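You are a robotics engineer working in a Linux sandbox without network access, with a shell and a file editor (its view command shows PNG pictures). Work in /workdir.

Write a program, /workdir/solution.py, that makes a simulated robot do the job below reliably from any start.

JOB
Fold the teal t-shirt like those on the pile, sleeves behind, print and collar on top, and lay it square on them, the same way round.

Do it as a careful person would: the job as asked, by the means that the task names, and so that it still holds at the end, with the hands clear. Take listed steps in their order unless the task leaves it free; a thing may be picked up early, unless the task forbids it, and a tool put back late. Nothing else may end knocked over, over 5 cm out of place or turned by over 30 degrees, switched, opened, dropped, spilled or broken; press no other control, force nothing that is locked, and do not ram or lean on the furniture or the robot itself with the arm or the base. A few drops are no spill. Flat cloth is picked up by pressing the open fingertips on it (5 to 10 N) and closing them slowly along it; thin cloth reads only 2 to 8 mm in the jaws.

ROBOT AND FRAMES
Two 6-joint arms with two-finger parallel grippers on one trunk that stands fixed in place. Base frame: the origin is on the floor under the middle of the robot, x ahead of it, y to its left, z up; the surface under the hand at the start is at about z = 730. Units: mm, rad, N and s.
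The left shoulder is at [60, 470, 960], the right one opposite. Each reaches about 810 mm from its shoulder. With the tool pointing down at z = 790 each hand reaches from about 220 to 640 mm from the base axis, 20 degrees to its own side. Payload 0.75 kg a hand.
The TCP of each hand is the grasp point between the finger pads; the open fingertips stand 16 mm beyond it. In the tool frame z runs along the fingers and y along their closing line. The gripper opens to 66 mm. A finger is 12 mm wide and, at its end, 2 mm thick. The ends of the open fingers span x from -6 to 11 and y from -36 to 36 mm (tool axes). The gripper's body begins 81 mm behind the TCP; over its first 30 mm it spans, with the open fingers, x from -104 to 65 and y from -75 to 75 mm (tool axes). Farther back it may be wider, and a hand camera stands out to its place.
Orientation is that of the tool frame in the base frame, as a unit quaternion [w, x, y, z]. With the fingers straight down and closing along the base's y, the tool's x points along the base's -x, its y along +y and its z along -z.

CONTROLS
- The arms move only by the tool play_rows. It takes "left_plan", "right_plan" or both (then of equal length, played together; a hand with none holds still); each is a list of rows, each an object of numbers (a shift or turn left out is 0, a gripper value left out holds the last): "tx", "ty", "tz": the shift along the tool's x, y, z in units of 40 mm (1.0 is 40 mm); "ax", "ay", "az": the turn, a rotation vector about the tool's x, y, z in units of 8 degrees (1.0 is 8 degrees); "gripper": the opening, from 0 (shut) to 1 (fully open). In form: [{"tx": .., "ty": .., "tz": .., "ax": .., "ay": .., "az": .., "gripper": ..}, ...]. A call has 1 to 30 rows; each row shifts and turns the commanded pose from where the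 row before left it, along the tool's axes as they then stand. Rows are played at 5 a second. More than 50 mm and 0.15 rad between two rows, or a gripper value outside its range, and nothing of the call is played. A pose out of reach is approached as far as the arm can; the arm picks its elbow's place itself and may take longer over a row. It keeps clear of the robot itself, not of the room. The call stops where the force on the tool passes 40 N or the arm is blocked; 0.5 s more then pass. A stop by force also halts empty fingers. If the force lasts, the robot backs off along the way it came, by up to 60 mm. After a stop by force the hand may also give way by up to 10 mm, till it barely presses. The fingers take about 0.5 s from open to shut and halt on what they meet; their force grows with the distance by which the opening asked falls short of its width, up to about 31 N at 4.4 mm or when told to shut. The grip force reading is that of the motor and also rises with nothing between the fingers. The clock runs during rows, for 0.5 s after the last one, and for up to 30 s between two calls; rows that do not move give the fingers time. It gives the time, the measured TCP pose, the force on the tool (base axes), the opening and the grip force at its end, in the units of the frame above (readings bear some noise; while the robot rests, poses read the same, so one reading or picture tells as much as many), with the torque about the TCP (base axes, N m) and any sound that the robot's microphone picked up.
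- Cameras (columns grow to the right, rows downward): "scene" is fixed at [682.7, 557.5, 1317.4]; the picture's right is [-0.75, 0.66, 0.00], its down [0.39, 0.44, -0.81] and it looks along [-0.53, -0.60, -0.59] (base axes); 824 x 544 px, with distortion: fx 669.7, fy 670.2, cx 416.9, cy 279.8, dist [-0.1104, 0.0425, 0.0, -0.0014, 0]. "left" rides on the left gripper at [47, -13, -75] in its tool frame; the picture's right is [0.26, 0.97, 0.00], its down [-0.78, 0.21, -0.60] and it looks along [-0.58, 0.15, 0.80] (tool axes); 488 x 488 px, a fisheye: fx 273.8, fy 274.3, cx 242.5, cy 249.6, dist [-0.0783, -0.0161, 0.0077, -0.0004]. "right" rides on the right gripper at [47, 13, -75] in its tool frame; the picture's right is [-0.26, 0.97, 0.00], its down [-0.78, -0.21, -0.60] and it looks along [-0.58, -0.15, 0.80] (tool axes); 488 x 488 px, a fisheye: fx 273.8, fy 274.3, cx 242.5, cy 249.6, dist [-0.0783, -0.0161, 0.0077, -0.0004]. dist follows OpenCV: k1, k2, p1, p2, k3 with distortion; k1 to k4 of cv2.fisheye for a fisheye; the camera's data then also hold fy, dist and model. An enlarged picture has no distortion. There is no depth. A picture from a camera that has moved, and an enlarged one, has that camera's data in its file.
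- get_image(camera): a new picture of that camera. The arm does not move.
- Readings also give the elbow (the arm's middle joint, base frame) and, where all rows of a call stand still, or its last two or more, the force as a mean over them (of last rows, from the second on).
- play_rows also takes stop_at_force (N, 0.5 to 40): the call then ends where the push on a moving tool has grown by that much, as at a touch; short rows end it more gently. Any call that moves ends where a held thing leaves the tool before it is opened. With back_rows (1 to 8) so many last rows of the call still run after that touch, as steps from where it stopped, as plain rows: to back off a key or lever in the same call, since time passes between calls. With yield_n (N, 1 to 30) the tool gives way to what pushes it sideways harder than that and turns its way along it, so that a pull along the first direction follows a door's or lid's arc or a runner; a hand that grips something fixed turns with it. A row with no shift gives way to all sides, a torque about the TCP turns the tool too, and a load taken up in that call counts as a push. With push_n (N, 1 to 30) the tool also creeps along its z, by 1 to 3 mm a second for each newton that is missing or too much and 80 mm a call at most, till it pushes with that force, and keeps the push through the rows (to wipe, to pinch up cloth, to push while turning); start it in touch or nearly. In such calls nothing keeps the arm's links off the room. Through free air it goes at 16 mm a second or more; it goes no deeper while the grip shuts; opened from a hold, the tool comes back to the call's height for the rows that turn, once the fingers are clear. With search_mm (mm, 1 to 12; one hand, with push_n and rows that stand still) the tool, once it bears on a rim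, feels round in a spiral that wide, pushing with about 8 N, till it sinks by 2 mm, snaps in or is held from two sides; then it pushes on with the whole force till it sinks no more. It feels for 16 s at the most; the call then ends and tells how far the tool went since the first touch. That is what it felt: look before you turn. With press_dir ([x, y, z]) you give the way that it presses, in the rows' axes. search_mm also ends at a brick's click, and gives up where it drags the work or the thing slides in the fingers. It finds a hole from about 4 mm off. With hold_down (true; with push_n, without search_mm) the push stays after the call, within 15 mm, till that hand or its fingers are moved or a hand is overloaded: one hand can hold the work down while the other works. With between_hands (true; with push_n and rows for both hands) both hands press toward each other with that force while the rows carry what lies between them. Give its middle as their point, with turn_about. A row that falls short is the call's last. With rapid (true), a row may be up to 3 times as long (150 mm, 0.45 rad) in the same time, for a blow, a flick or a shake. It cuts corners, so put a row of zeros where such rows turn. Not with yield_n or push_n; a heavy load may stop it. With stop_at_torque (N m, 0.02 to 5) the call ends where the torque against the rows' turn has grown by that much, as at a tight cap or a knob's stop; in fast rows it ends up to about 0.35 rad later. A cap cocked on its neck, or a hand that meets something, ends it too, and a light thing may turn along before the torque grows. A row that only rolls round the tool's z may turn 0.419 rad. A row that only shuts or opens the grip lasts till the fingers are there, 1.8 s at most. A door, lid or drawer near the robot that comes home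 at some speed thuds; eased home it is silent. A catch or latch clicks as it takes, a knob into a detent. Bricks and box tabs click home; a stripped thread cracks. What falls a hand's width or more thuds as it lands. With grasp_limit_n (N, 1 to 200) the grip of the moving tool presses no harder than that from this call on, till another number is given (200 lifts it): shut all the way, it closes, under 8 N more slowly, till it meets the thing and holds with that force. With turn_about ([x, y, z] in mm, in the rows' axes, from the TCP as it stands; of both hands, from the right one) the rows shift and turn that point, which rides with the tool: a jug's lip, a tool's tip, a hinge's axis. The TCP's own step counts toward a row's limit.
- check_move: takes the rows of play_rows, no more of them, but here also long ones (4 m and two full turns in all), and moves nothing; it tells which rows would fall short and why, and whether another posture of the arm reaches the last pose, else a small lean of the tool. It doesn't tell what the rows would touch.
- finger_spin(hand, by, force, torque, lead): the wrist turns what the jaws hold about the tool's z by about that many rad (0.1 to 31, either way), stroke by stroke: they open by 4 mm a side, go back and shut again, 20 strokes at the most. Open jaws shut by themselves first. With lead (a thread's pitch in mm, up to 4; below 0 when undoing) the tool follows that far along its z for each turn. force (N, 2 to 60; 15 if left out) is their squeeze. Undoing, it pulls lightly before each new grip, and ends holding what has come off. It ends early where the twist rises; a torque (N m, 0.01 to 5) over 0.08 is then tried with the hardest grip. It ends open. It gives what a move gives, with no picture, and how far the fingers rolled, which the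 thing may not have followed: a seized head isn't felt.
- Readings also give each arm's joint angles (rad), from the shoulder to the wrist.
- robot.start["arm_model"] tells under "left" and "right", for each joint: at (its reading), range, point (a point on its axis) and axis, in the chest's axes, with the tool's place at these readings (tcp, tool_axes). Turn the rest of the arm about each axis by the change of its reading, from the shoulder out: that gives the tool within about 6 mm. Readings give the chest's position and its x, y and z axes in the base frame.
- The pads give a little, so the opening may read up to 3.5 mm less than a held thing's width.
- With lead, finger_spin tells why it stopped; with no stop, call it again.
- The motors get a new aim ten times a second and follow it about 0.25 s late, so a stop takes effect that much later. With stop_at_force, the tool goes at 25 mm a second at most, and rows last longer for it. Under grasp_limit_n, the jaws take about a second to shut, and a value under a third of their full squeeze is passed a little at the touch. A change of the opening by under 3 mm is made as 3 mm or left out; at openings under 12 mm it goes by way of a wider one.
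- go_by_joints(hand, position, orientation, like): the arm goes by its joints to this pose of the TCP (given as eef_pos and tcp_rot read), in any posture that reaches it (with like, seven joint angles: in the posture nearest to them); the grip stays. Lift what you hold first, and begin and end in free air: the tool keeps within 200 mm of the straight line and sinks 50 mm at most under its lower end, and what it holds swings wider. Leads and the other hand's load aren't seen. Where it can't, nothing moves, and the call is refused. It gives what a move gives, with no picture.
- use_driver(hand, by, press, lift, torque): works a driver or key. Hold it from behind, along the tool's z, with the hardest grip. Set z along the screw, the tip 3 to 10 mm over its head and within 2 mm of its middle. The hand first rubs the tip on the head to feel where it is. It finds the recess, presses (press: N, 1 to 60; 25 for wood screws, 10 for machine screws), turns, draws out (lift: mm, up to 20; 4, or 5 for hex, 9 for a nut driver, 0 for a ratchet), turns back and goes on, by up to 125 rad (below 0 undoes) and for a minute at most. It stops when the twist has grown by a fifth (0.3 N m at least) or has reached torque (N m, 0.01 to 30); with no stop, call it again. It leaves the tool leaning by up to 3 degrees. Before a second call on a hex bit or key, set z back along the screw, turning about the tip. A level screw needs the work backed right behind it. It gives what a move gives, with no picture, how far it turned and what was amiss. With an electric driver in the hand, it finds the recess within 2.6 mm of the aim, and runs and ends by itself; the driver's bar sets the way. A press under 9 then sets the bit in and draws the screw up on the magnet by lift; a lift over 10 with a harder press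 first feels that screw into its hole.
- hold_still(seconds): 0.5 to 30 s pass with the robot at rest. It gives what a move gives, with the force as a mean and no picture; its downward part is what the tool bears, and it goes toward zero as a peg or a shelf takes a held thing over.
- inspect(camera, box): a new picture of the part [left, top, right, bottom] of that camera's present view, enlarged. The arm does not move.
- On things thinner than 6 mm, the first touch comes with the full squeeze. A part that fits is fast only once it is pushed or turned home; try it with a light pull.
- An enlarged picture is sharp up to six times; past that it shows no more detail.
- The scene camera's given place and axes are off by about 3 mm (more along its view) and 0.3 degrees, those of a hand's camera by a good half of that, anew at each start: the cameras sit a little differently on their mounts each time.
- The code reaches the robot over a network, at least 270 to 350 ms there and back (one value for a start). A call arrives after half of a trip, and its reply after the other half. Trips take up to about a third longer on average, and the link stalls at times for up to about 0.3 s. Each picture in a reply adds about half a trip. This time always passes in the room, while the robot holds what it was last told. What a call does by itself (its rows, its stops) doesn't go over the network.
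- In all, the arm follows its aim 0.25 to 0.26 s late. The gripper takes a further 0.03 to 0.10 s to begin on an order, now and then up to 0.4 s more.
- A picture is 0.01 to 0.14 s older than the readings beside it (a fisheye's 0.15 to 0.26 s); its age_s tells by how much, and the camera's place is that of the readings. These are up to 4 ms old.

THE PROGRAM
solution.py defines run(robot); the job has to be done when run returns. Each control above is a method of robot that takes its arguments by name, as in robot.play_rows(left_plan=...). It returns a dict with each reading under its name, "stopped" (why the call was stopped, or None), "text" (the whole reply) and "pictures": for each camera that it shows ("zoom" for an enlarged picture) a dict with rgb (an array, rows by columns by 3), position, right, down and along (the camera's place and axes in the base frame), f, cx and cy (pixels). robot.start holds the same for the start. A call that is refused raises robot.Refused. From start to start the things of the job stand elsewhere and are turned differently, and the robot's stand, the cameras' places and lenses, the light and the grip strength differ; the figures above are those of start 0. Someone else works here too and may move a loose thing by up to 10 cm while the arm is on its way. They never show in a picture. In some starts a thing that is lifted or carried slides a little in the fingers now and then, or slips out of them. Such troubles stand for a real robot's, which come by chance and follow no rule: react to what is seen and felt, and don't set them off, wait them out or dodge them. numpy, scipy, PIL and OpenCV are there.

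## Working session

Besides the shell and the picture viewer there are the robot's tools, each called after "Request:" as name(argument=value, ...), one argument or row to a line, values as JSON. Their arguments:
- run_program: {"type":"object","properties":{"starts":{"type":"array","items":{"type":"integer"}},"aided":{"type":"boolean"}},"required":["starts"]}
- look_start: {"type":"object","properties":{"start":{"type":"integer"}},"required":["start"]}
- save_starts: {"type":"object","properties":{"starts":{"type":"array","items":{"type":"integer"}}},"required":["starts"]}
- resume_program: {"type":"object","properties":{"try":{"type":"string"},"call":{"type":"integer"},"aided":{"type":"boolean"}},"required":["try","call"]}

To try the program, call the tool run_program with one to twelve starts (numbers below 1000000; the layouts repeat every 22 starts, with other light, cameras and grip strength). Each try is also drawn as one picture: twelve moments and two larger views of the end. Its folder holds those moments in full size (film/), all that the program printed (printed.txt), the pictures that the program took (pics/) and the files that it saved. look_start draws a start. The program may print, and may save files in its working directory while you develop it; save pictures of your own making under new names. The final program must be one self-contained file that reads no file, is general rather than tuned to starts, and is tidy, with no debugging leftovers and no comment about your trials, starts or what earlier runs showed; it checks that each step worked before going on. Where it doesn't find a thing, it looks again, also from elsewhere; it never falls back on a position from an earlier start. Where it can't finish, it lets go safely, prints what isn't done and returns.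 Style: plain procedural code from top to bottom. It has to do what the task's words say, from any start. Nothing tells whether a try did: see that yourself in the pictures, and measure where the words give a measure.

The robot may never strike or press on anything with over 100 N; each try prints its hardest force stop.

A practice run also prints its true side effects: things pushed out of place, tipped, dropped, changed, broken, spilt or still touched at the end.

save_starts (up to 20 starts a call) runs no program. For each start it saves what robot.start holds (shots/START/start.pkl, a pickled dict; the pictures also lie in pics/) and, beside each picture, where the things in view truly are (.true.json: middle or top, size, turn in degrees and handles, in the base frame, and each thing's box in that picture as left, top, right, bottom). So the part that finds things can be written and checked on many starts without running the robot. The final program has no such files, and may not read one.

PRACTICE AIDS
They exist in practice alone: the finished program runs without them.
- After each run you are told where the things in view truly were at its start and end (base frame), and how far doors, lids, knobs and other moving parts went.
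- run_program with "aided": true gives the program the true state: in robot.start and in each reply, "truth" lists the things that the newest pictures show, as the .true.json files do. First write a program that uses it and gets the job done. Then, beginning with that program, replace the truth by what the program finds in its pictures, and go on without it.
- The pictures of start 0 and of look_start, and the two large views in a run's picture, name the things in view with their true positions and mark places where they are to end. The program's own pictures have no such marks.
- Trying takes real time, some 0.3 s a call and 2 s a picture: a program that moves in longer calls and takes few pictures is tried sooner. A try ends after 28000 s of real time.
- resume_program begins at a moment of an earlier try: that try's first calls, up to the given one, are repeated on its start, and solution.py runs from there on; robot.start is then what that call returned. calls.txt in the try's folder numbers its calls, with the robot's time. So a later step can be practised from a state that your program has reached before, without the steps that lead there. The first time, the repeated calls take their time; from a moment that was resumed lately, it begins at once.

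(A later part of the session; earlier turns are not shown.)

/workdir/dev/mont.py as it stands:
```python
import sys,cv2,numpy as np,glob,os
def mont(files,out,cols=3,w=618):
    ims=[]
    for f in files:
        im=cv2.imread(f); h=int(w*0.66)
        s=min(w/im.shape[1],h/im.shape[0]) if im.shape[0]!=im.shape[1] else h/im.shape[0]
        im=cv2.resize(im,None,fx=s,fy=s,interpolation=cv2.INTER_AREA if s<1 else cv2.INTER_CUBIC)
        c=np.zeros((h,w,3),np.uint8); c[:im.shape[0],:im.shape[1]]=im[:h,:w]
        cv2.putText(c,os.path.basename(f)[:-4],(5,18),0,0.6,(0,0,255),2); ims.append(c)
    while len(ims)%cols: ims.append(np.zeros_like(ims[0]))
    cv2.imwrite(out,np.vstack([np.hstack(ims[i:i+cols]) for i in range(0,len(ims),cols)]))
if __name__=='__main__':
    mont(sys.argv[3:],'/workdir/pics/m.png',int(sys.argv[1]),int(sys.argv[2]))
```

```bash
cd /workdir; ls; ls runs | tail -30; cat dev/lib1.py
```

```text
dev
pics
runs
shots
solution.py
start0
009_start15
009_start2
009_start3
009_start5
009_start7
010_start1
010_start11
010_start12
010_start13
010_start15
010_start18
010_start21
010_start3
010_start5
010_start7
010_start9
011_start0
011_start12
011_start13
011_start15
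011_start7
011_start9
012_start0
012_start1
012_start11
012_start12
012_start13
012_start15
012_start7
012_start9
import time
import numpy as np
import cv2
from scipy.optimize import least_squares
from scipy.ndimage import map_coordinates
from scipy.spatial.transform import Rotation as Rot
np.set_printoptions(precision=1, suppress=True, linewidth=200)
def print(*a, flush=True):
    with open("log.txt", "a") as f: f.write(" ".join(str(x) for x in a) + "\n")
def teal(rgb):
    f=rgb.astype(np.float32)
    return (f[...,1]-f[...,0])/(f[...,1]+f[...,0]+12)
HALF=[(0,0),(0,166.7),(261,167.5),(249,204),(339,259),(403,157),(437,68),(448,52),(438,34),(434.5,15),(434.5,0)]
OUT=np.array(HALF+[(a,-b) for a,b in HALF[-2:0:-1]],float)
def sdf(poly,pad=200):
    lo=poly.min(0)-pad; n=(poly.max(0)+pad-lo).astype(int)*2
    m=np.zeros(n,np.uint8); cv2.fillPoly(m,[np.round((poly-lo)[:,::-1]*2*16).astype(np.int32)],1,shift=4)
    d=(cv2.distanceTransform(1-m,cv2.DIST_L2,5)-cv2.distanceTransform(m,cv2.DIST_L2,5))/2
    return lambda p: map_coordinates(d,((p-lo)*2).T,order=1,mode='nearest')
SD=sdf(OUT)
def rays(cam,uv):
    K=np.array([[cam['f'],0,cam['cx']],[0,cam.get('fy',cam['f']),cam['cy']],[0,0,1.]])
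    uv=np.asarray(uv,float).reshape(-1,1,2)
    if cam.get('model')=='fisheye':
        q=(uv[:,0]-K[:2,2])/[K[0,0],K[1,1]]; td=np.linalg.norm(q,axis=1)+1e-9; k=cam['dist']; t=td.copy()
        for _ in range(12): t=td/(1+k[0]*t**2+k[1]*t**4+k[2]*t**6+k[3]*t**8)
        d=np.c_[q/td[:,None]*np.sin(t)[:,None],np.cos(t)]
    else:
        q=cv2.undistortPoints(uv,K,np.array(cam['dist']) if cam.get('dist') is not None else None)[:,0]; d=np.c_[q,np.ones(len(q))]; d/=np.linalg.norm(d,axis=1)[:,None]
    return d@np.array([cam['right'],cam['down'],cam['along']])
def edges(cam):
    rgb=cv2.GaussianBlur(cam['rgb'],(0,0),1.0).astype(np.float32)
    k=teal(rgb); m=(k>0.13).astype(np.uint8)
    g=np.median(rgb[...,1][k>0.2]) if (k>0.2).any() else 100
    table=((k<0.1)&(rgb[...,0]>0.75*g)).astype(np.uint8)
    dark=((k<0.1)&(rgb[...,0]<0.6*g)).astype(np.uint8); dark=cv2.morphologyEx(dark,cv2.MORPH_OPEN,np.ones((4,4)))
    okm=cv2.dilate(table,np.ones((9,9)))&(1-cv2.dilate(dark,np.ones((9,9))))
    cs,_=cv2.findContours(m,cv2.RETR_LIST,cv2.CHAIN_APPROX_NONE)
    p=np.vstack([c[:,0] for c in cs if len(c)>30]); p=p[okm[p[:,1],p[:,0]]>0]
    p=p[(p.min(1)>3)&(p[:,0]<m.shape[1]-4)&(p[:,1]<m.shape[0]-4)]
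    return p.astype(float)
def hit(o,d,z):
    return o+d*((z-o[2])/np.minimum(d[:,2],-0.05))[:,None]
def fitcam(cam,o,u,sp=8,sr=0.1):
    e=edges(cam); d=rays(cam,e); c=np.array(cam['position']); M=np.array([u,[-u[1],u[0]]])
    P=hit(c,d,733); keep=(np.abs(SD((P[:,:2]-o)@M.T))<70)&(d[:,2]<-0.3); d=d[keep]; e=e[keep]
    def res(x,full=False):
        dd=Rot.from_rotvec(x[3:]).apply(d); P=hit(c+x[:3],dd,733)
        rng=np.linalg.norm(P-c,axis=1)
        r=SD((P[:,:2]-o)@M.T)/(rng/270+0.7)
        return r if full else np.r_[r*0.3,x[:3]/sp,x[3:]/sr]
    x=np.zeros(6)
    for fs in (5,1.5,0.5): x=least_squares(res,x,loss='cauchy',f_scale=fs,x_scale=[1,1,1,.003,.003,.003]).x
    return x,np.median(np.abs(res(x,True))),len(d)

L, Rt = "left", "right"
SH = {L: np.array([60., 470., 960.]), Rt: np.array([60., -470., 960.])}
S = {}
UP = np.array([0, 0, 1.])

def rot_of(q): return Rot.from_quat([q[1], q[2], q[3], q[0]]).as_matrix()
def rv(v): return Rot.from_rotvec(v).as_matrix()
def dirv(deg): return np.array([np.cos(np.radians(deg)), np.sin(np.radians(deg)), 0])
def down(yaw): return (Rot.from_euler("z", yaw, degrees=True) * Rot.from_euler("y", 180, degrees=True)).as_matrix()
def lean(R, toward, deg):
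    v = dirv(toward)
    return rv(np.radians(deg) * np.array([v[1], -v[0], 0])) @ R
def span(s, tip, R):
    """mm by which the wrist lies beyond its reach"""
    w = tip - 216 * R[:, 2] - SH[s]
    r, h = np.hypot(w[0], w[1]), w[2]
    out = np.hypot(r, h) - 592
    if h < 60: out = max(out, np.hypot(r - 298.5, h - 67) - 300 if r > 300 else -99)
    return out
def radial(s, tip, R):
    v = tip - SH[s]; a = np.degrees(np.arctan2(v[1], v[0]))
    room = min(90, 45 + (tip[2] - 730) * 0.6)
    best = None
    for f in np.arange(0, 91, 0.5):
        Q = lean(R, a, f); d = span(s, tip, Q)
        if d <= 0: return Q
        if best is None or d < best[0]: best = (d, Q)
        if np.degrees(np.arccos(min(1, -Q[2, 2]))) > room and f > 45: break
    print("UNREACH", s, tip, "%.0f" % best[0])
    return best[1]
def plate(tip, R):
    """mm by which the hand comes too near the base plate"""
    P = tip + np.array([(x, y, z) for x in (-104, 65) for y in (-75, 75) for z in (-97, -130)] + [(x, y, -50) for x in (-25, 25) for y in (-45, 45)]) @ R.T
    return np.max(np.minimum(178 - P[:, 0], 832 - P[:, 2]))
def level(s, tip, yaw, pref=0, swing=30):
    best = None
    for dy, f in sorted(((dy, f) for dy in range(-swing, swing + 1, 5) for f in range(-40, 41, 2)), key=lambda v: abs(v[1] - pref) + 2.5 * abs(v[0])):
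        R = lean(down(yaw + dy), yaw + dy, f); d = max(span(s, tip - 10 * UP, R), plate(tip - 10 * UP, R))
        if d <= 0: return R
        if best is None or d < best[0]: best = (d, R)
    print("UNREACH level", s, tip, "%.0f" % best[0])
    return best[1]
def yaw_of(R): return np.degrees(np.arctan2(R[1, 1], R[0, 1])) - 90
def fit(s, tip, R):
    for f in range(0, 41, 2):
        Q = lean(R, 180, f)
        if plate(tip, Q) <= 0: break
    return radial(s, tip, Q)

def read(s):
    r = S["r"]
    return np.array(r[s + "_eef_pos"], float), rot_of(r[s + "_tcp_rot"])
def where(s):
    p, R = read(s); R = S["E"][s] @ R
    return p + 16 * R[:, 2] + S["D"][s], R
def raw(s, tip, R):
    return tip - 16 * R[:, 2] - S["D"][s], S["E"][s].T @ R
def begin(robot):
    S.update(robot=robot, t0=time.time(), r=robot.start, E={L: np.eye(3), Rt: np.eye(3)}, D={L: np.zeros(3), Rt: np.zeros(3)})
    S["cmd"] = {s: read(s) for s in SH}
    S["aim"] = {s: where(s) for s in SH}
def show(tag):
    r = S["r"]; t = "%s t=%.0f real=%.0f stop=%s" % (tag, r["t"], time.time() - S["t0"], (r["stopped"] or "-")[:45])
    for s in SH:
        if s + "_eef_pos" in r:
            t += " | %s %s e%s F%s w%s g%s" % (s[0], where(s)[0].round().astype(int), (read(s)[0] - S["cmd"][s][0]).round().astype(int), np.round(r[s + "_ft_force"]).astype(int), r[s + "_gripper_width"], r[s + "_grip_force"])
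    print(t, flush=True)
def rows_to(s, poses):
    p, R = S["cmd"][s]; rows = []
    for q, Q, g in poses:
        t = R.T @ (q - p) / 40; a = np.degrees(Rot.from_matrix(R.T @ Q).as_rotvec()) / 8
        row = dict(tx=t[0], ty=t[1], tz=t[2], ax=a[0], ay=a[1], az=a[2])
        if g is not None: row["gripper"] = g / 66
        rows.append({k: float(v) for k, v in row.items()}); p, R = q, Q
    S["cmd"][s] = (p, R)
    return rows
def play(paths, **kw):
    n = max(len(p) for p in paths.values())
    for k in range(0, n, 30):
        r = S["r"] = S["robot"].play_rows(**{s + "_plan": rows_to(s, p[k:k + 30]) for s, p in paths.items()}, **kw)
        with open("text.txt", "a") as f: f.write("---- %d rows\n" % len(next(iter(paths.values()))[k:k + 30]) + "\n".join(l for l in r["text"].split("\n") if not l.startswith(("left_", "right_", "chest", "truth"))) + "\n")
        if "out of reach" in r["text"]: show("SHORT"); print([l for l in r["text"].split("\n") if "out of reach" in l]); raise Miss()
        if r["stopped"]:
            show("STOP")
            for s in paths: S["cmd"][s] = read(s); S["aim"][s] = where(s)
            break
    return r
def go(*ways, mm=20, g=None, **kw):
    """ways: dicts side -> (tip, R)"""
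    paths = {s: [] for s in ways[0]}; cur = dict(S["cmd"])
    for w in ways:
        goal = {s: raw(s, np.asarray(w[s][0], float), w[s][1]) for s in paths}
        turn = {s: Rot.from_matrix(cur[s][1].T @ goal[s][1]).as_rotvec() for s in paths}
        n = int(np.ceil(max(max(np.linalg.norm(goal[s][0] - cur[s][0]) / mm, np.linalg.norm(turn[s]) / 0.12, 1e-6) for s in paths)))
        for s in paths:
            paths[s] += [(cur[s][0] + (goal[s][0] - cur[s][0]) * k / n, cur[s][1] @ rv(turn[s] * k / n), g) for k in range(1, n + 1)]
            cur[s] = goal[s]; S["aim"][s] = (np.asarray(w[s][0], float), w[s][1])
    return play(paths, **kw)
def jaws(sides, *ws):
    return play({s: [S["cmd"][s] + (w,) for w in ws] for s in sides})
def shift(d): return {s: (S["aim"][s][0] + v, S["aim"][s][1]) for s, v in d.items()}
def settle(goal, z=True, **kw):
    go({s: (S["aim"][s][0] + (goal[s][0] - where(s)[0]) * [1, 1, z], goal[s][1]) for s in goal}, **kw)
def pic(c): return S["robot"].get_image(camera=c)
def shirt_frame(truth):
    t = [a for a in truth if a["name"] == "teal t-shirt"][0]
    c = np.array(t["own_corners"])[:, :2]; o = (c[0] + c[1]) / 2; u = np.array(t["neck"][:2]) - o
    return o, np.degrees(np.arctan2(u[1], u[0]))
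def at(F, a, b, z): return np.r_[F[0], z] + a * dirv(F[1]) + b * dirv(F[1] + 90)
HEMS = {0:(214,177),1:(215,94),2:(184,160),3:(230,170),4:(270,74),5:(221,116),6:(264,223),7:(206,144),8:(240,82),9:(246,98),10:(246,66),11:(272,169),12:(226,121),13:(222,124),14:(221,150),15:(224,180),16:(234,187),17:(290,174),18:(250,152),19:(242,78),20:(206,56),21:(267,124)}
def layout(F): return min(HEMS, key=lambda k: np.hypot(*(F[0] - HEMS[k])))
def calibrate(F):
    go({L: ([400, 230, 900], down(-20)), Rt: ([400, -70, 900], down(30))}, mm=45, g=66)
    jaws(SH, 66)
    for s in SH:
        c = pic(s)["pictures"][s]; x, r, n = fitcam(c, F[0], dirv(F[1])[:2]); p = read(s)[0]
        S["E"][s] = rv(x[3:]); S["D"][s] = (rv(x[3:]) @ (p - c["position"]) + c["position"] + x[:3] - p) * [0.7, 0.7, 0]
        print("cal", s, np.degrees(x[3:]), S["D"][s], "%.2f" % r, n)
def press(sides, want=9.0):
    todo = list(sides)
    for k in range(7):
        todo = [s for s in todo if S["r"][s + "_ft_force"][2] < want]
        if not todo: break
        z = {s: where(s)[0][2] for s in todo}
        go(shift({s: -3.5 * UP for s in todo}))
    show("pressed %d" % k)
def pinch(goal, w, depth=3, look=True):
    go({s: (t + 80 * UP, R) for s, (t, R) in goal.items()}, {s: (t + 22 * UP, R) for s, (t, R) in goal.items()}, mm=40, g=w)
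    go({s: (t + (t - where(s)[0]) * [1, 1, 0] - depth * UP, R) for s, (t, R) in goal.items()}, mm=10); press(goal)
    if look:
        for s in goal: pic(s)
    jaws(goal, w / 2, 0); show("shut")
    if look:
        for s in goal: pic(s)
    if any(S["r"][s + "_gripper_width"] < 1 for s in goal):
        print("MISS"); raise Miss()
class Miss(Exception): pass
def base_lean(s, tip, yaw):
    """level fingers that keep off the base plate"""
    R = level(s, tip, yaw)
    need = (255 - tip[0]) / 1.8
    if need > 0: R = lean(down(yaw), yaw + 180, min(need, 38))
    return R
def run(robot):
    begin(robot)
    try: job(robot)
    except Miss: pass
def tell(tag):
    t = pic("scene")["truth"]
    t = [a for a in t if a["name"] == "teal t-shirt"]
    if t: print(tag, "top", t[0]["top_z"], "own", t[0]["own_corners"], "neck", t[0]["neck"], "open", t[0]["lies_open"], flush=True); return t[0]
def park():
    go({L: ([400, 330, 1030], down(-90)), Rt: ([400, -140, 1030], down(90))}, mm=45, g=66); jaws(SH, 66)
    for s in SH: pic(s)
    return tell("park")
```

```bash
cd /workdir; cat dev/e8.py; cat dev/geo.py; cat dev/fin.py; cat dev/dry.py; ls runs/012_start0 runs/012_start0/pics
```

```text
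def own(F, t):
    d = t - np.r_[F[0], 0]
    return d @ dirv(F[1]), d @ dirv(F[1] + 90)
def mix(F, G, f): return (F[0] * (1 - f) + np.asarray(G[0]) * f, F[1] * (1 - f) + G[1] * f)
def truth_frame(t, sg):
    """frame from the neck and the hem corner of side sg, which lie flat"""
    c = np.array(t["own_corners"], float)[:, :2]; n = np.array(t["neck"][:2], float)
    h = c[np.argsort(c[:, 0])[:2]]; h = h[np.argmax(sg * h[:, 1])]
    d = n - h; yaw = np.degrees(np.arctan2(d[1], d[0])) + sg * np.degrees(np.arctan2(166.7, 434.5))
    return (n - 434.5 * dirv(yaw)[:2], yaw)
def look(tag):
    go({L: ([380, 230, 960], down(-45)), Rt: ([380, -170, 960], down(45))}, mm=45, g=66); jaws(SH, 66)
    for s in SH: pic(s)
    return tell(tag)

def release(sides, n, how):
    if how == "spread":
        go(shift({s: -10 * UP for s in sides}), mm=5); press(sides, 7); jaws(sides, 22, 44)
        go(shift({s: 15 * UP for s in sides}), shift({s: 30 * n + 70 * UP for s in sides}), mm=12); return
    jaws(sides, 24 if how != "wipe" else 14)
    if how == "wipe": go(shift({s: 45 * n for s in sides}), shift({s: 55 * n + 70 * UP for s in sides}), mm=8)
    else: go(shift({s: 25 * n + 15 * UP for s in sides}), shift({s: 35 * n + 70 * UP for s in sides}), mm=12)

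def side_fold(F, sg, Ft, kind, how):
    near, far = (L, Rt) if sg < 0 else (Rt, L)
    if kind == "perp": w = 40; G = {near: (55, sg * 157, sg * 90), far: (321, sg * 236, -sg * 59)}
    else: w = 36; G = {near: (45, sg * 143, 0), far: (315, sg * 212, 0)}
    P = {s: at(F, *G[s][:2], 730) for s in G}
    goal = {s: (P[s], level(s, P[s], F[1] + G[s][2])) for s in G}
    print("leans", [round(np.degrees(np.arccos(min(1, -goal[s][1][2, 2])))) for s in G], [round(yaw_of(goal[s][1]) - F[1]) for s in G])
    pinch(goal, w)
    Y = {s: yaw_of(goal[s][1]) - F[1] for s in G}
    G = {s: own(F, where(s)[0]) for s in G}
    A = {s: G[s][0] + (0 if kind != "perp" else 18 if s == near else -12) for s in G}
    B = {s: abs(G[s][1]) - (w / 2 if kind != "perp" else 6) for s in G}
    def pose(Fk, bz, tilt=0):
        out = {}
        for s in G:
            b, z = bz(s); t = at(Fk, A[s] if kind != "perp" else G[s][0], sg * b, z)
            out[s] = (t, fit(s, t, lean(down(Fk[1] + Y[s]), Fk[1] + sg * 90, tilt)))
        return out
    drag = lambda s: (B[s] - 8, 768) if s == near else (B[s] - 26, 810)
    go(*[pose(mix(F, Ft, f), drag) for f in np.linspace(0, 1, 6)], mm=15); show("dragged")
    Fk = truth_frame(tell("dragged"), -sg) if sg < 0 else Ft
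    print("frame", Fk)
    top = 738 if sg < 0 else 740
    def arc(phi, dz=0): return lambda s: (92 + (B[s] - 97) * np.cos(np.radians(phi)), top + dz + (B[s] - 97) * 0.85 * np.sin(np.radians(phi)))
    end = pose(Fk, arc(180, 4) if how != "high" else arc(155, 10), 35)
    go(pose(Fk, arc(60, 6)), pose(Fk, arc(90, 6), 10), pose(Fk, arc(120, 6), 20), pose(Fk, arc(150, 6), 30), end, mm=12)
    settle(end); show("folded"); tell("folded")
    for s in G: pic(s)
    release(G, dirv(Fk[1] - sg * 90), how)
    return Fk

def half_fold(F, how):
    w = 36; G = {L: 66, Rt: -66}
    P = {s: at(F, 24, G[s], 733) for s in G}
    Y = {L: 90, Rt: -90}
    def rot(s, t, yaw, tilt=0): return lean(lean(down(yaw + Y[s]), yaw - Y[s], 22), 180, tilt)
    go({L: ([330, 200, 900], rot(L, 0, F[1])), Rt: ([330, -150, 900], rot(Rt, 0, F[1]))}, mm=45)
    pinch({s: (P[s], rot(s, P[s], F[1])) for s in G}, w)
    G = {s: own(F, where(s)[0])[1] for s in G}
    Ft = (np.array([300 - 215., 0]), 0)
    def pose(Fk, a, z, tilt=0): return {s: (at(Fk, a, G[s], z), fit(s, at(Fk, a, G[s], z), rot(s, 0, Fk[1], tilt))) for s in G}
    go(pose(F, 40, 775), pose(mix(F, Ft, 0.5), 120, 860), pose(Ft, 190, 900), mm=12); show("raised")
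    t = tell("raised"); n = np.array(t["neck"][:2]); Fk = (n - [434.5, 0], 0)
    end = pose(Fk, 380, 756, 15)
    go(pose(Fk, 260, 890), pose(Fk, 340, 820, 10), end, mm=12); settle(end); show("halved"); tell("halved")
    release(G, dirv(0), "plain")
    return Fk

def carry(F, pile, w):
    t = at(F, 212 + w / 2 - 4, 0, 736)
    go({L: ([330, 400, 1000], down(0))}, mm=45)
    pinch({Rt: (t, level(Rt, t, -90))}, w)
    R0 = down(-90); t = where(Rt)[0]
    go({Rt: (t + [20, 0, 40], S["aim"][Rt][1])}, {Rt: (t + [80, 0, 130], R0)}, mm=12); tell("tent")
    go({Rt: (t + [120, -40, 290], R0)}, mm=15); show("lifted"); tell("lifted")
    c = np.r_[pile["centre"][:2], 0]; y = pile["yaw"] + 90; u = dirv(y)
    R1 = down(y + 90)
    a = c + 135 * u + 1000 * UP
    go({Rt: ((t + [120, -40, 290] + a + 20 * UP) / 2, down(0))}, {Rt: (a + 20 * UP, radial(Rt, a + 20 * UP, R1))}, mm=20); show("over"); tell("over")
    b = c - 92 * u + 790 * UP
    go({Rt: (a - 15 * u - 15 * UP, radial(Rt, a, R1))}, {Rt: ((a + b) / 2 - 10 * u + 5 * UP, lean(R1, y, 15))}, mm=12); tell("half")
    end = {Rt: (b, fit(Rt, b, lean(R1, y, 30)))}
    go(end, mm=12); settle(end); show("down"); tell("down")
    jaws([Rt], 25)
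    go(shift({Rt: -10 * u + 25 * UP}), shift({Rt: -10 * u + 120 * UP}), mm=12)
    go({Rt: (c + [0, 0, 950], down(0))}, g=66); jaws([Rt], 66); pic(Rt); tell("end")

def job(robot):
    F = shirt_frame(robot.start["truth"]); k = layout(F)
    kind, how = {0: ("perp", "plain"), 7: ("perp", "spread"), 9: ("perp", "high"), 13: ("perp", "wipe"), 15: ("par", "wipe"), 12: ("par", "high"), 1: ("perp", "plain"), 11: ("perp", "spread")}[k]
    print(kind, how)
    pile = robot.start["truth"][1]
    calibrate(F)
    side_fold(F, -1, (np.array([215., -50]), 0), kind, how)
    F = truth_frame(look("look1"), 1); print("frame", F)
    F = side_fold(F, 1, (np.array([235., 0]), 8), kind, how)
    t = look("look2")
    n = np.array(t["neck"][:2], float); F = (n - 434.5 * dirv(F[1])[:2], F[1])
    F = half_fold(F, how)
    t = look("look3"); F = (np.array(t["neck"][:2], float) - [434.5, 0], 0)
    carry(F, pile, 50)
import numpy as np, cv2, pickle, json
def project(cam, P):
    P=np.asarray(P,float)
    d=P-np.asarray(cam['position'])
    x=d@np.asarray(cam['right']); y=d@np.asarray(cam['down']); z=d@np.asarray(cam['along'])
    k=cam.get('dist'); fy=cam.get('fy',cam['f'])
    if cam.get('model')=='fisheye':
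        r=np.hypot(x,y)+1e-9; t=np.arctan2(r,z)
        td=t*(1+k[0]*t**2+k[1]*t**4+k[2]*t**6+k[3]*t**8)
        u=cam['f']*td*x/r+cam['cx']; v=fy*td*y/r+cam['cy']; ok=t<1.25
    else:
        ok=z>1; z=np.maximum(z,1); a=x/z;b=y/z; r2=a*a+b*b
        if k is not None:
            s=1+k[0]*r2+k[1]*r2*r2+k[4]*r2**3
            a,b=a*s+2*k[2]*a*b+k[3]*(r2+2*a*a), b*s+k[2]*(r2+2*b*b)+2*k[3]*a*b
        u=cam['f']*a+cam['cx']; v=fy*b+cam['cy']; ok&=r2<1.2
    return u,v,ok
def ortho(cam,z=732,x0=850,x1=100,y0=600,y1=-650,s=1.0):
    xs=np.arange(x0,x1,-s); ys=np.arange(y0,y1,-s)
    X,Y=np.meshgrid(xs,ys,indexing='ij')
    u,v,ok=project(cam,np.stack([X,Y,np.full_like(X,z)],-1))
    u[~ok]=-10
    return cv2.remap(cam['rgb'],u.astype(np.float32),v.astype(np.float32),cv2.INTER_LINEAR)
def grid(im,x0=850,y0=600,s=1.0,step=100):
    im=im.copy()
    for x in range(-1000,1001,step):
        r=int((x0-x)/s)
        if 0<=r<im.shape[0]: cv2.line(im,(0,r),(im.shape[1],r),(255,255,0),1); cv2.putText(im,str(x),(2,r-2),0,0.4,(255,0,0),1)
    for y in range(-1000,1001,step):
        c=int((y0-y)/s)
        if 0<=c<im.shape[1]: cv2.line(im,(c,0),(c,im.shape[0]),(255,255,0),1); cv2.putText(im,str(y),(c+2,12),0,0.4,(255,0,0),1)
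    return im
def load(s): return pickle.load(open(f'/workdir/shots/{s}/start.pkl','rb'))
def truth(s,c='scene'): return json.load(open(f'/workdir/shots/{s}/pics/000_{c}.true.json'))['things']
def loadpic(path):
    cam=json.load(open(path[:-4]+'.json')); cam['rgb']=cv2.imread(path)[...,::-1].copy(); return cam
def save(p,im): cv2.imwrite(p,np.ascontiguousarray(im[...,::-1]))
# ortho views of the last scene/left/right pictures of runs
import sys,glob
from geo import *
import os
rows=[]
for d in sys.argv[2:]:
    r=[]
    for c in sys.argv[1].split(','):
        f=sorted(glob.glob(d+f'/pics/*_{c}.png'))[-1]
        im=ortho(loadpic(f),z=740,x0=780,x1=130,y0=500,y1=-250,s=1.6)
        for x in range(200,800,100): cv2.line(im,(0,int((780-x)/1.6)),(6,int((780-x)/1.6)),(255,255,0),1)
        for y in range(-200,500,100): cv2.line(im,(int((500-y)/1.6),0),(int((500-y)/1.6),6),(255,255,0),1)
        cv2.putText(im,os.path.basename(d.rstrip('/'))+' '+c,(5,22),0,0.6,(255,0,0),2); r.append(im)
    rows+=r
while len(rows)%4: rows.append(np.zeros_like(rows[0]))
save('/workdir/pics/m.png',np.vstack([np.hstack(rows[i:i+4]) for i in range(0,len(rows),4)]))
# kinematic dry run of solution.py with a perfect robot
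import sys,pickle,numpy as np,json,os
from scipy.spatial.transform import Rotation as Rot
os.makedirs('/tmp/dry',exist_ok=True); os.chdir('/tmp/dry')
src=open('/workdir/solution.py').read()
for st in sys.argv[1:]:
    open('log.txt','w')
    d=pickle.load(open(f'/workdir/shots/{st}/start.pkl','rb')); d['truth']=json.load(open(f'/workdir/shots/{st}/pics/000_scene.true.json'))['things']
    g={}; exec(src,g)
    class R:
        start=d
        def play_rows(self,**k):
            r=dict(d,text='')
            for s in ('left','right'):
                p,Q=g['S']['cmd'][s]; r[s+'_eef_pos']=p; q=Rot.from_matrix(Q).as_quat(); r[s+'_tcp_rot']=[q[3],*q[:3]]; r[s+'_ft_force']=[0,0,20]; r[s+'_gripper_width']=3
            return r
        def get_image(self,camera):
            t=dict(d['truth'][0]); F=g['S'].get('dryF')
            return dict(d,truth=[t])
    g['calibrate']=lambda F:None
    def tell(tag):
        F={'dragged':((215,-50),0),'look1':((215,-50),0),'look2':((235,0),8)}.get(tag,((85,0),0)); F=(np.array(F[0],float),F[1])
        return dict(neck=g['at'](F,434.5,0,732),own_corners=[g['at'](F,*p,732) for p in ((0,-166.7),(0,166.7),(339,259),(339,-259))])
    g['tell']=tell
    g['run'](R())
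    print(st,[l.strip() for l in open('log.txt') if l.startswith(('UNR','leans'))])
runs/012_start0:
calls.txt
film
film.png
log.txt
pics
printed.txt
solution.py
text.txt

runs/012_start0/pics:
000_left.json
000_left.png
000_right.json
000_right.png
000_scene.json
000_scene.png
003_left.json
003_left.png
004_right.json
004_right.png
```

```bash
cd /workdir; ls runs/012_start0/pics runs/012_start11/pics; cat runs/012_start0/log.txt; cat runs/012_start11/log.txt; cd dev; python3 fin.py scene ../runs/012*
```

```text
runs/012_start0/pics:
000_left.json
000_left.png
000_right.json
000_right.png
000_scene.json
000_scene.png
003_left.json
003_left.png
004_right.json
004_right.png

runs/012_start11/pics:
000_left.json
000_left.png
000_right.json
000_right.png
000_scene.json
000_scene.png
003_left.json
003_left.png
004_right.json
004_right.png
010_left.json
010_left.png
011_right.json
011_right.png
014_left.json
014_left.png
015_right.json
015_right.png
018_scene.json
018_scene.png
022_scene.json
022_scene.png
023_left.json
023_left.png
024_right.json
024_right.png
031_left.json
031_left.png
032_right.json
032_right.png
033_scene.json
033_scene.png
perp plain
cal left [ 0.6 -3.  -0.6] [2.5 0.8 0. ] 0.38 553
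cal right [-2.7 -2.1  5.7] [ 0.4 -4.3  0. ] 0.51 524
leans [10, 0] [-90, 59]
SHORT t=9 real=10 stop=- | l [245  13 751] e[10  2 24] F[ 1  5 10] w40.0 g0.1 | r [ 488 -109  744] e[ 1  7 16] F[6 4 3] w40.0 g0.1
["left hand out of reach, approached as far as the arm can: row 2 (row 2: the arm would meet the robot's body; short by 9.0 mm and 0.0 rad)"]
perp spread
cal left [1.2 1.3 0.2] [-0.3  1.7  0. ] 1.03 878
cal right [-0.1 -0.3  0.9] [-0.6 -3.   0. ] 0.40 650
leans [0, 8] [-90, 59]
pressed 2 t=11 real=28 stop=- | l [305   6 733] e[ 4 -2 10] F[-1  1 12] w40.0 g0.8 | r [ 555 -111  733] e[ 1  6 13] F[-13  -7   9] w40.0 g0.1
shut t=14 real=58 stop=- | l [305   5 734] e[ 5 -2 10] F[-1  2 11] w3.6 g33.1 | r [ 556 -111  733] e[ 2  6 13] F[-22 -13   9] w3.6 g22.5
dragged t=20 real=122 stop=- | l [ 278 -189  769] e[6 4 1] F[0 5 5] w3.6 g32.7 | r [ 533 -252  795] e[ -3   1 -15] F[22 10 -4] w3.5 g22.1
dragged top 809.0 own [[251.0, -206.0, 767.0], [210.0, 115.0, 732.0], [558.0, 207.0, 732.0], [535.0, -258.0, 787.0]] neck [643.0, -47.0, 732.0] open 0.97
frame (array([208.5, -50.6]), np.float64(0.4772498395164533))
folded t=29 real=206 stop=- | l [270 -89 746] e[ 9 -5  7] F[  8 -12   2] w3.6 g33.5 | r [531  -6 742] e[3 5 9] F[4 7 4] w3.5 g22.4
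folded top 761.0 own [[265.0, -119.0, 739.0], [211.0, 121.0, 732.0], [561.0, 203.0, 732.0], [540.0, -15.0, 738.0]] neck [634.0, -53.0, 732.0] open 0.68
pressed 0 t=31 real=230 stop=- | l [271 -91 745] e[ 9 -6 17] F[ 2 -2 12] w3.6 g33.2 | r [532  -6 741] e[ 4  5 17] F[-8 -9 12] w3.5 g22.5
look1 top 770.0 own [[265.0, -98.0, 733.0], [208.0, 115.0, 732.0], [558.0, 210.0, 732.0], [537.0, 1.0, 749.0]] neck [627.0, -39.0, 732.0] open 0.66
frame (array([192.5, -45.1]), np.float64(0.8092909547789695))
leans [10, 0] [-265, -59]
SHORT t=46 real=271 stop=- | l [512 194 740] e[ 3 -3 13] F[-1  1  5] w39.6 g0.1 | r [248 115 748] e[ 7  5 21] F[2 6 5] w40.0 g0.1
["right hand out of reach, approached as far as the arm can: row 2 (row 2: the arm would meet the robot's body; short by 4.0 mm and 0.0 rad)"]
```

View /workdir/pics/m.png

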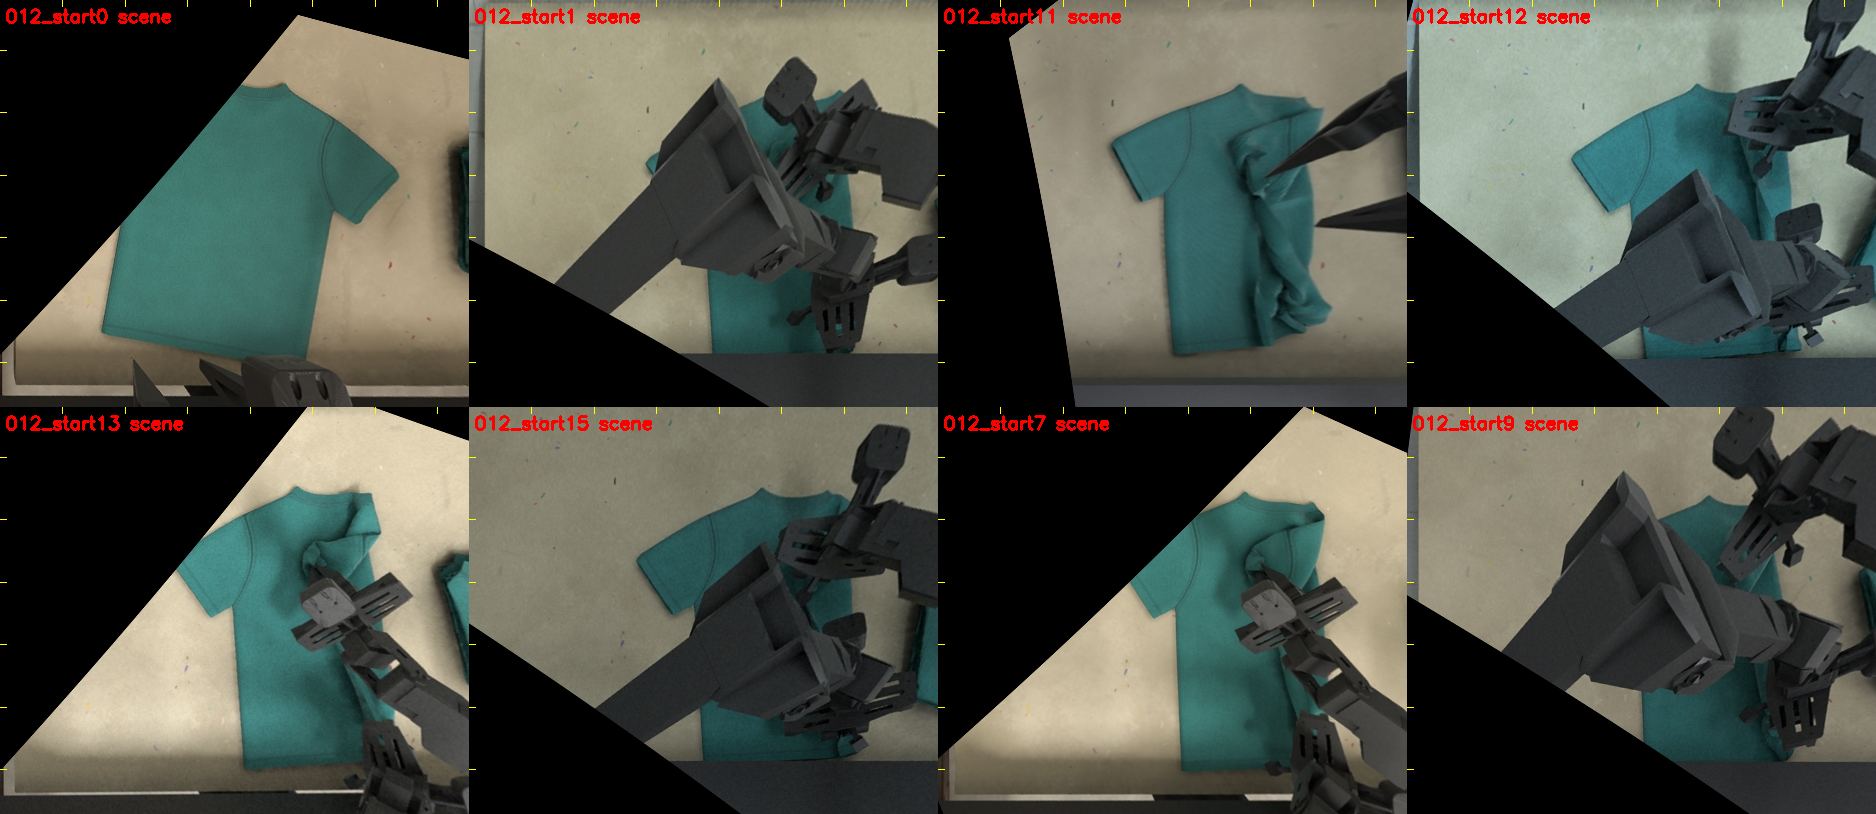

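View /workdir/start0/pics/000_scene.png

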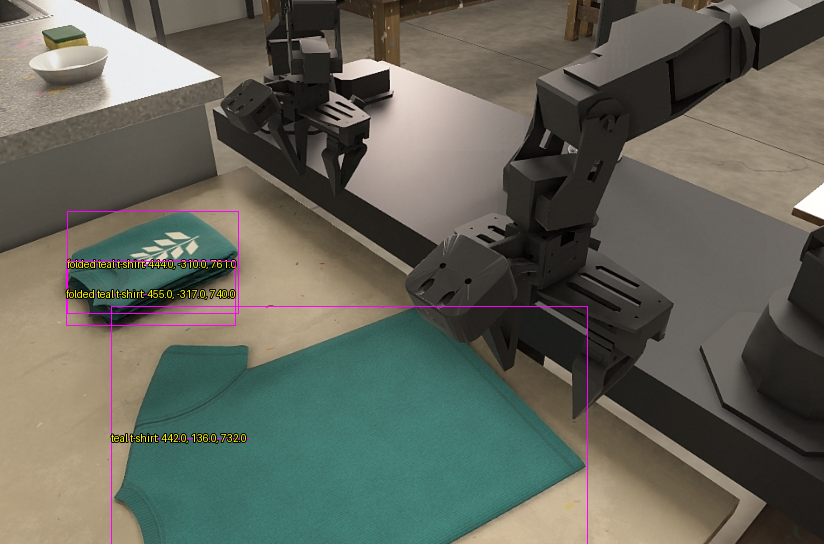

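```bash
cd /workdir/dev; r=../runs/012_start11/pics; python3 mont.py 3 620 $r/018_scene.png $r/022_scene.png $r/033_scene.png $r/010_left.png $r/014_left.png $r/023_left.png $r/015_right.png $r/031_left.png $r/032_right.png
```

```text
(no output)
```

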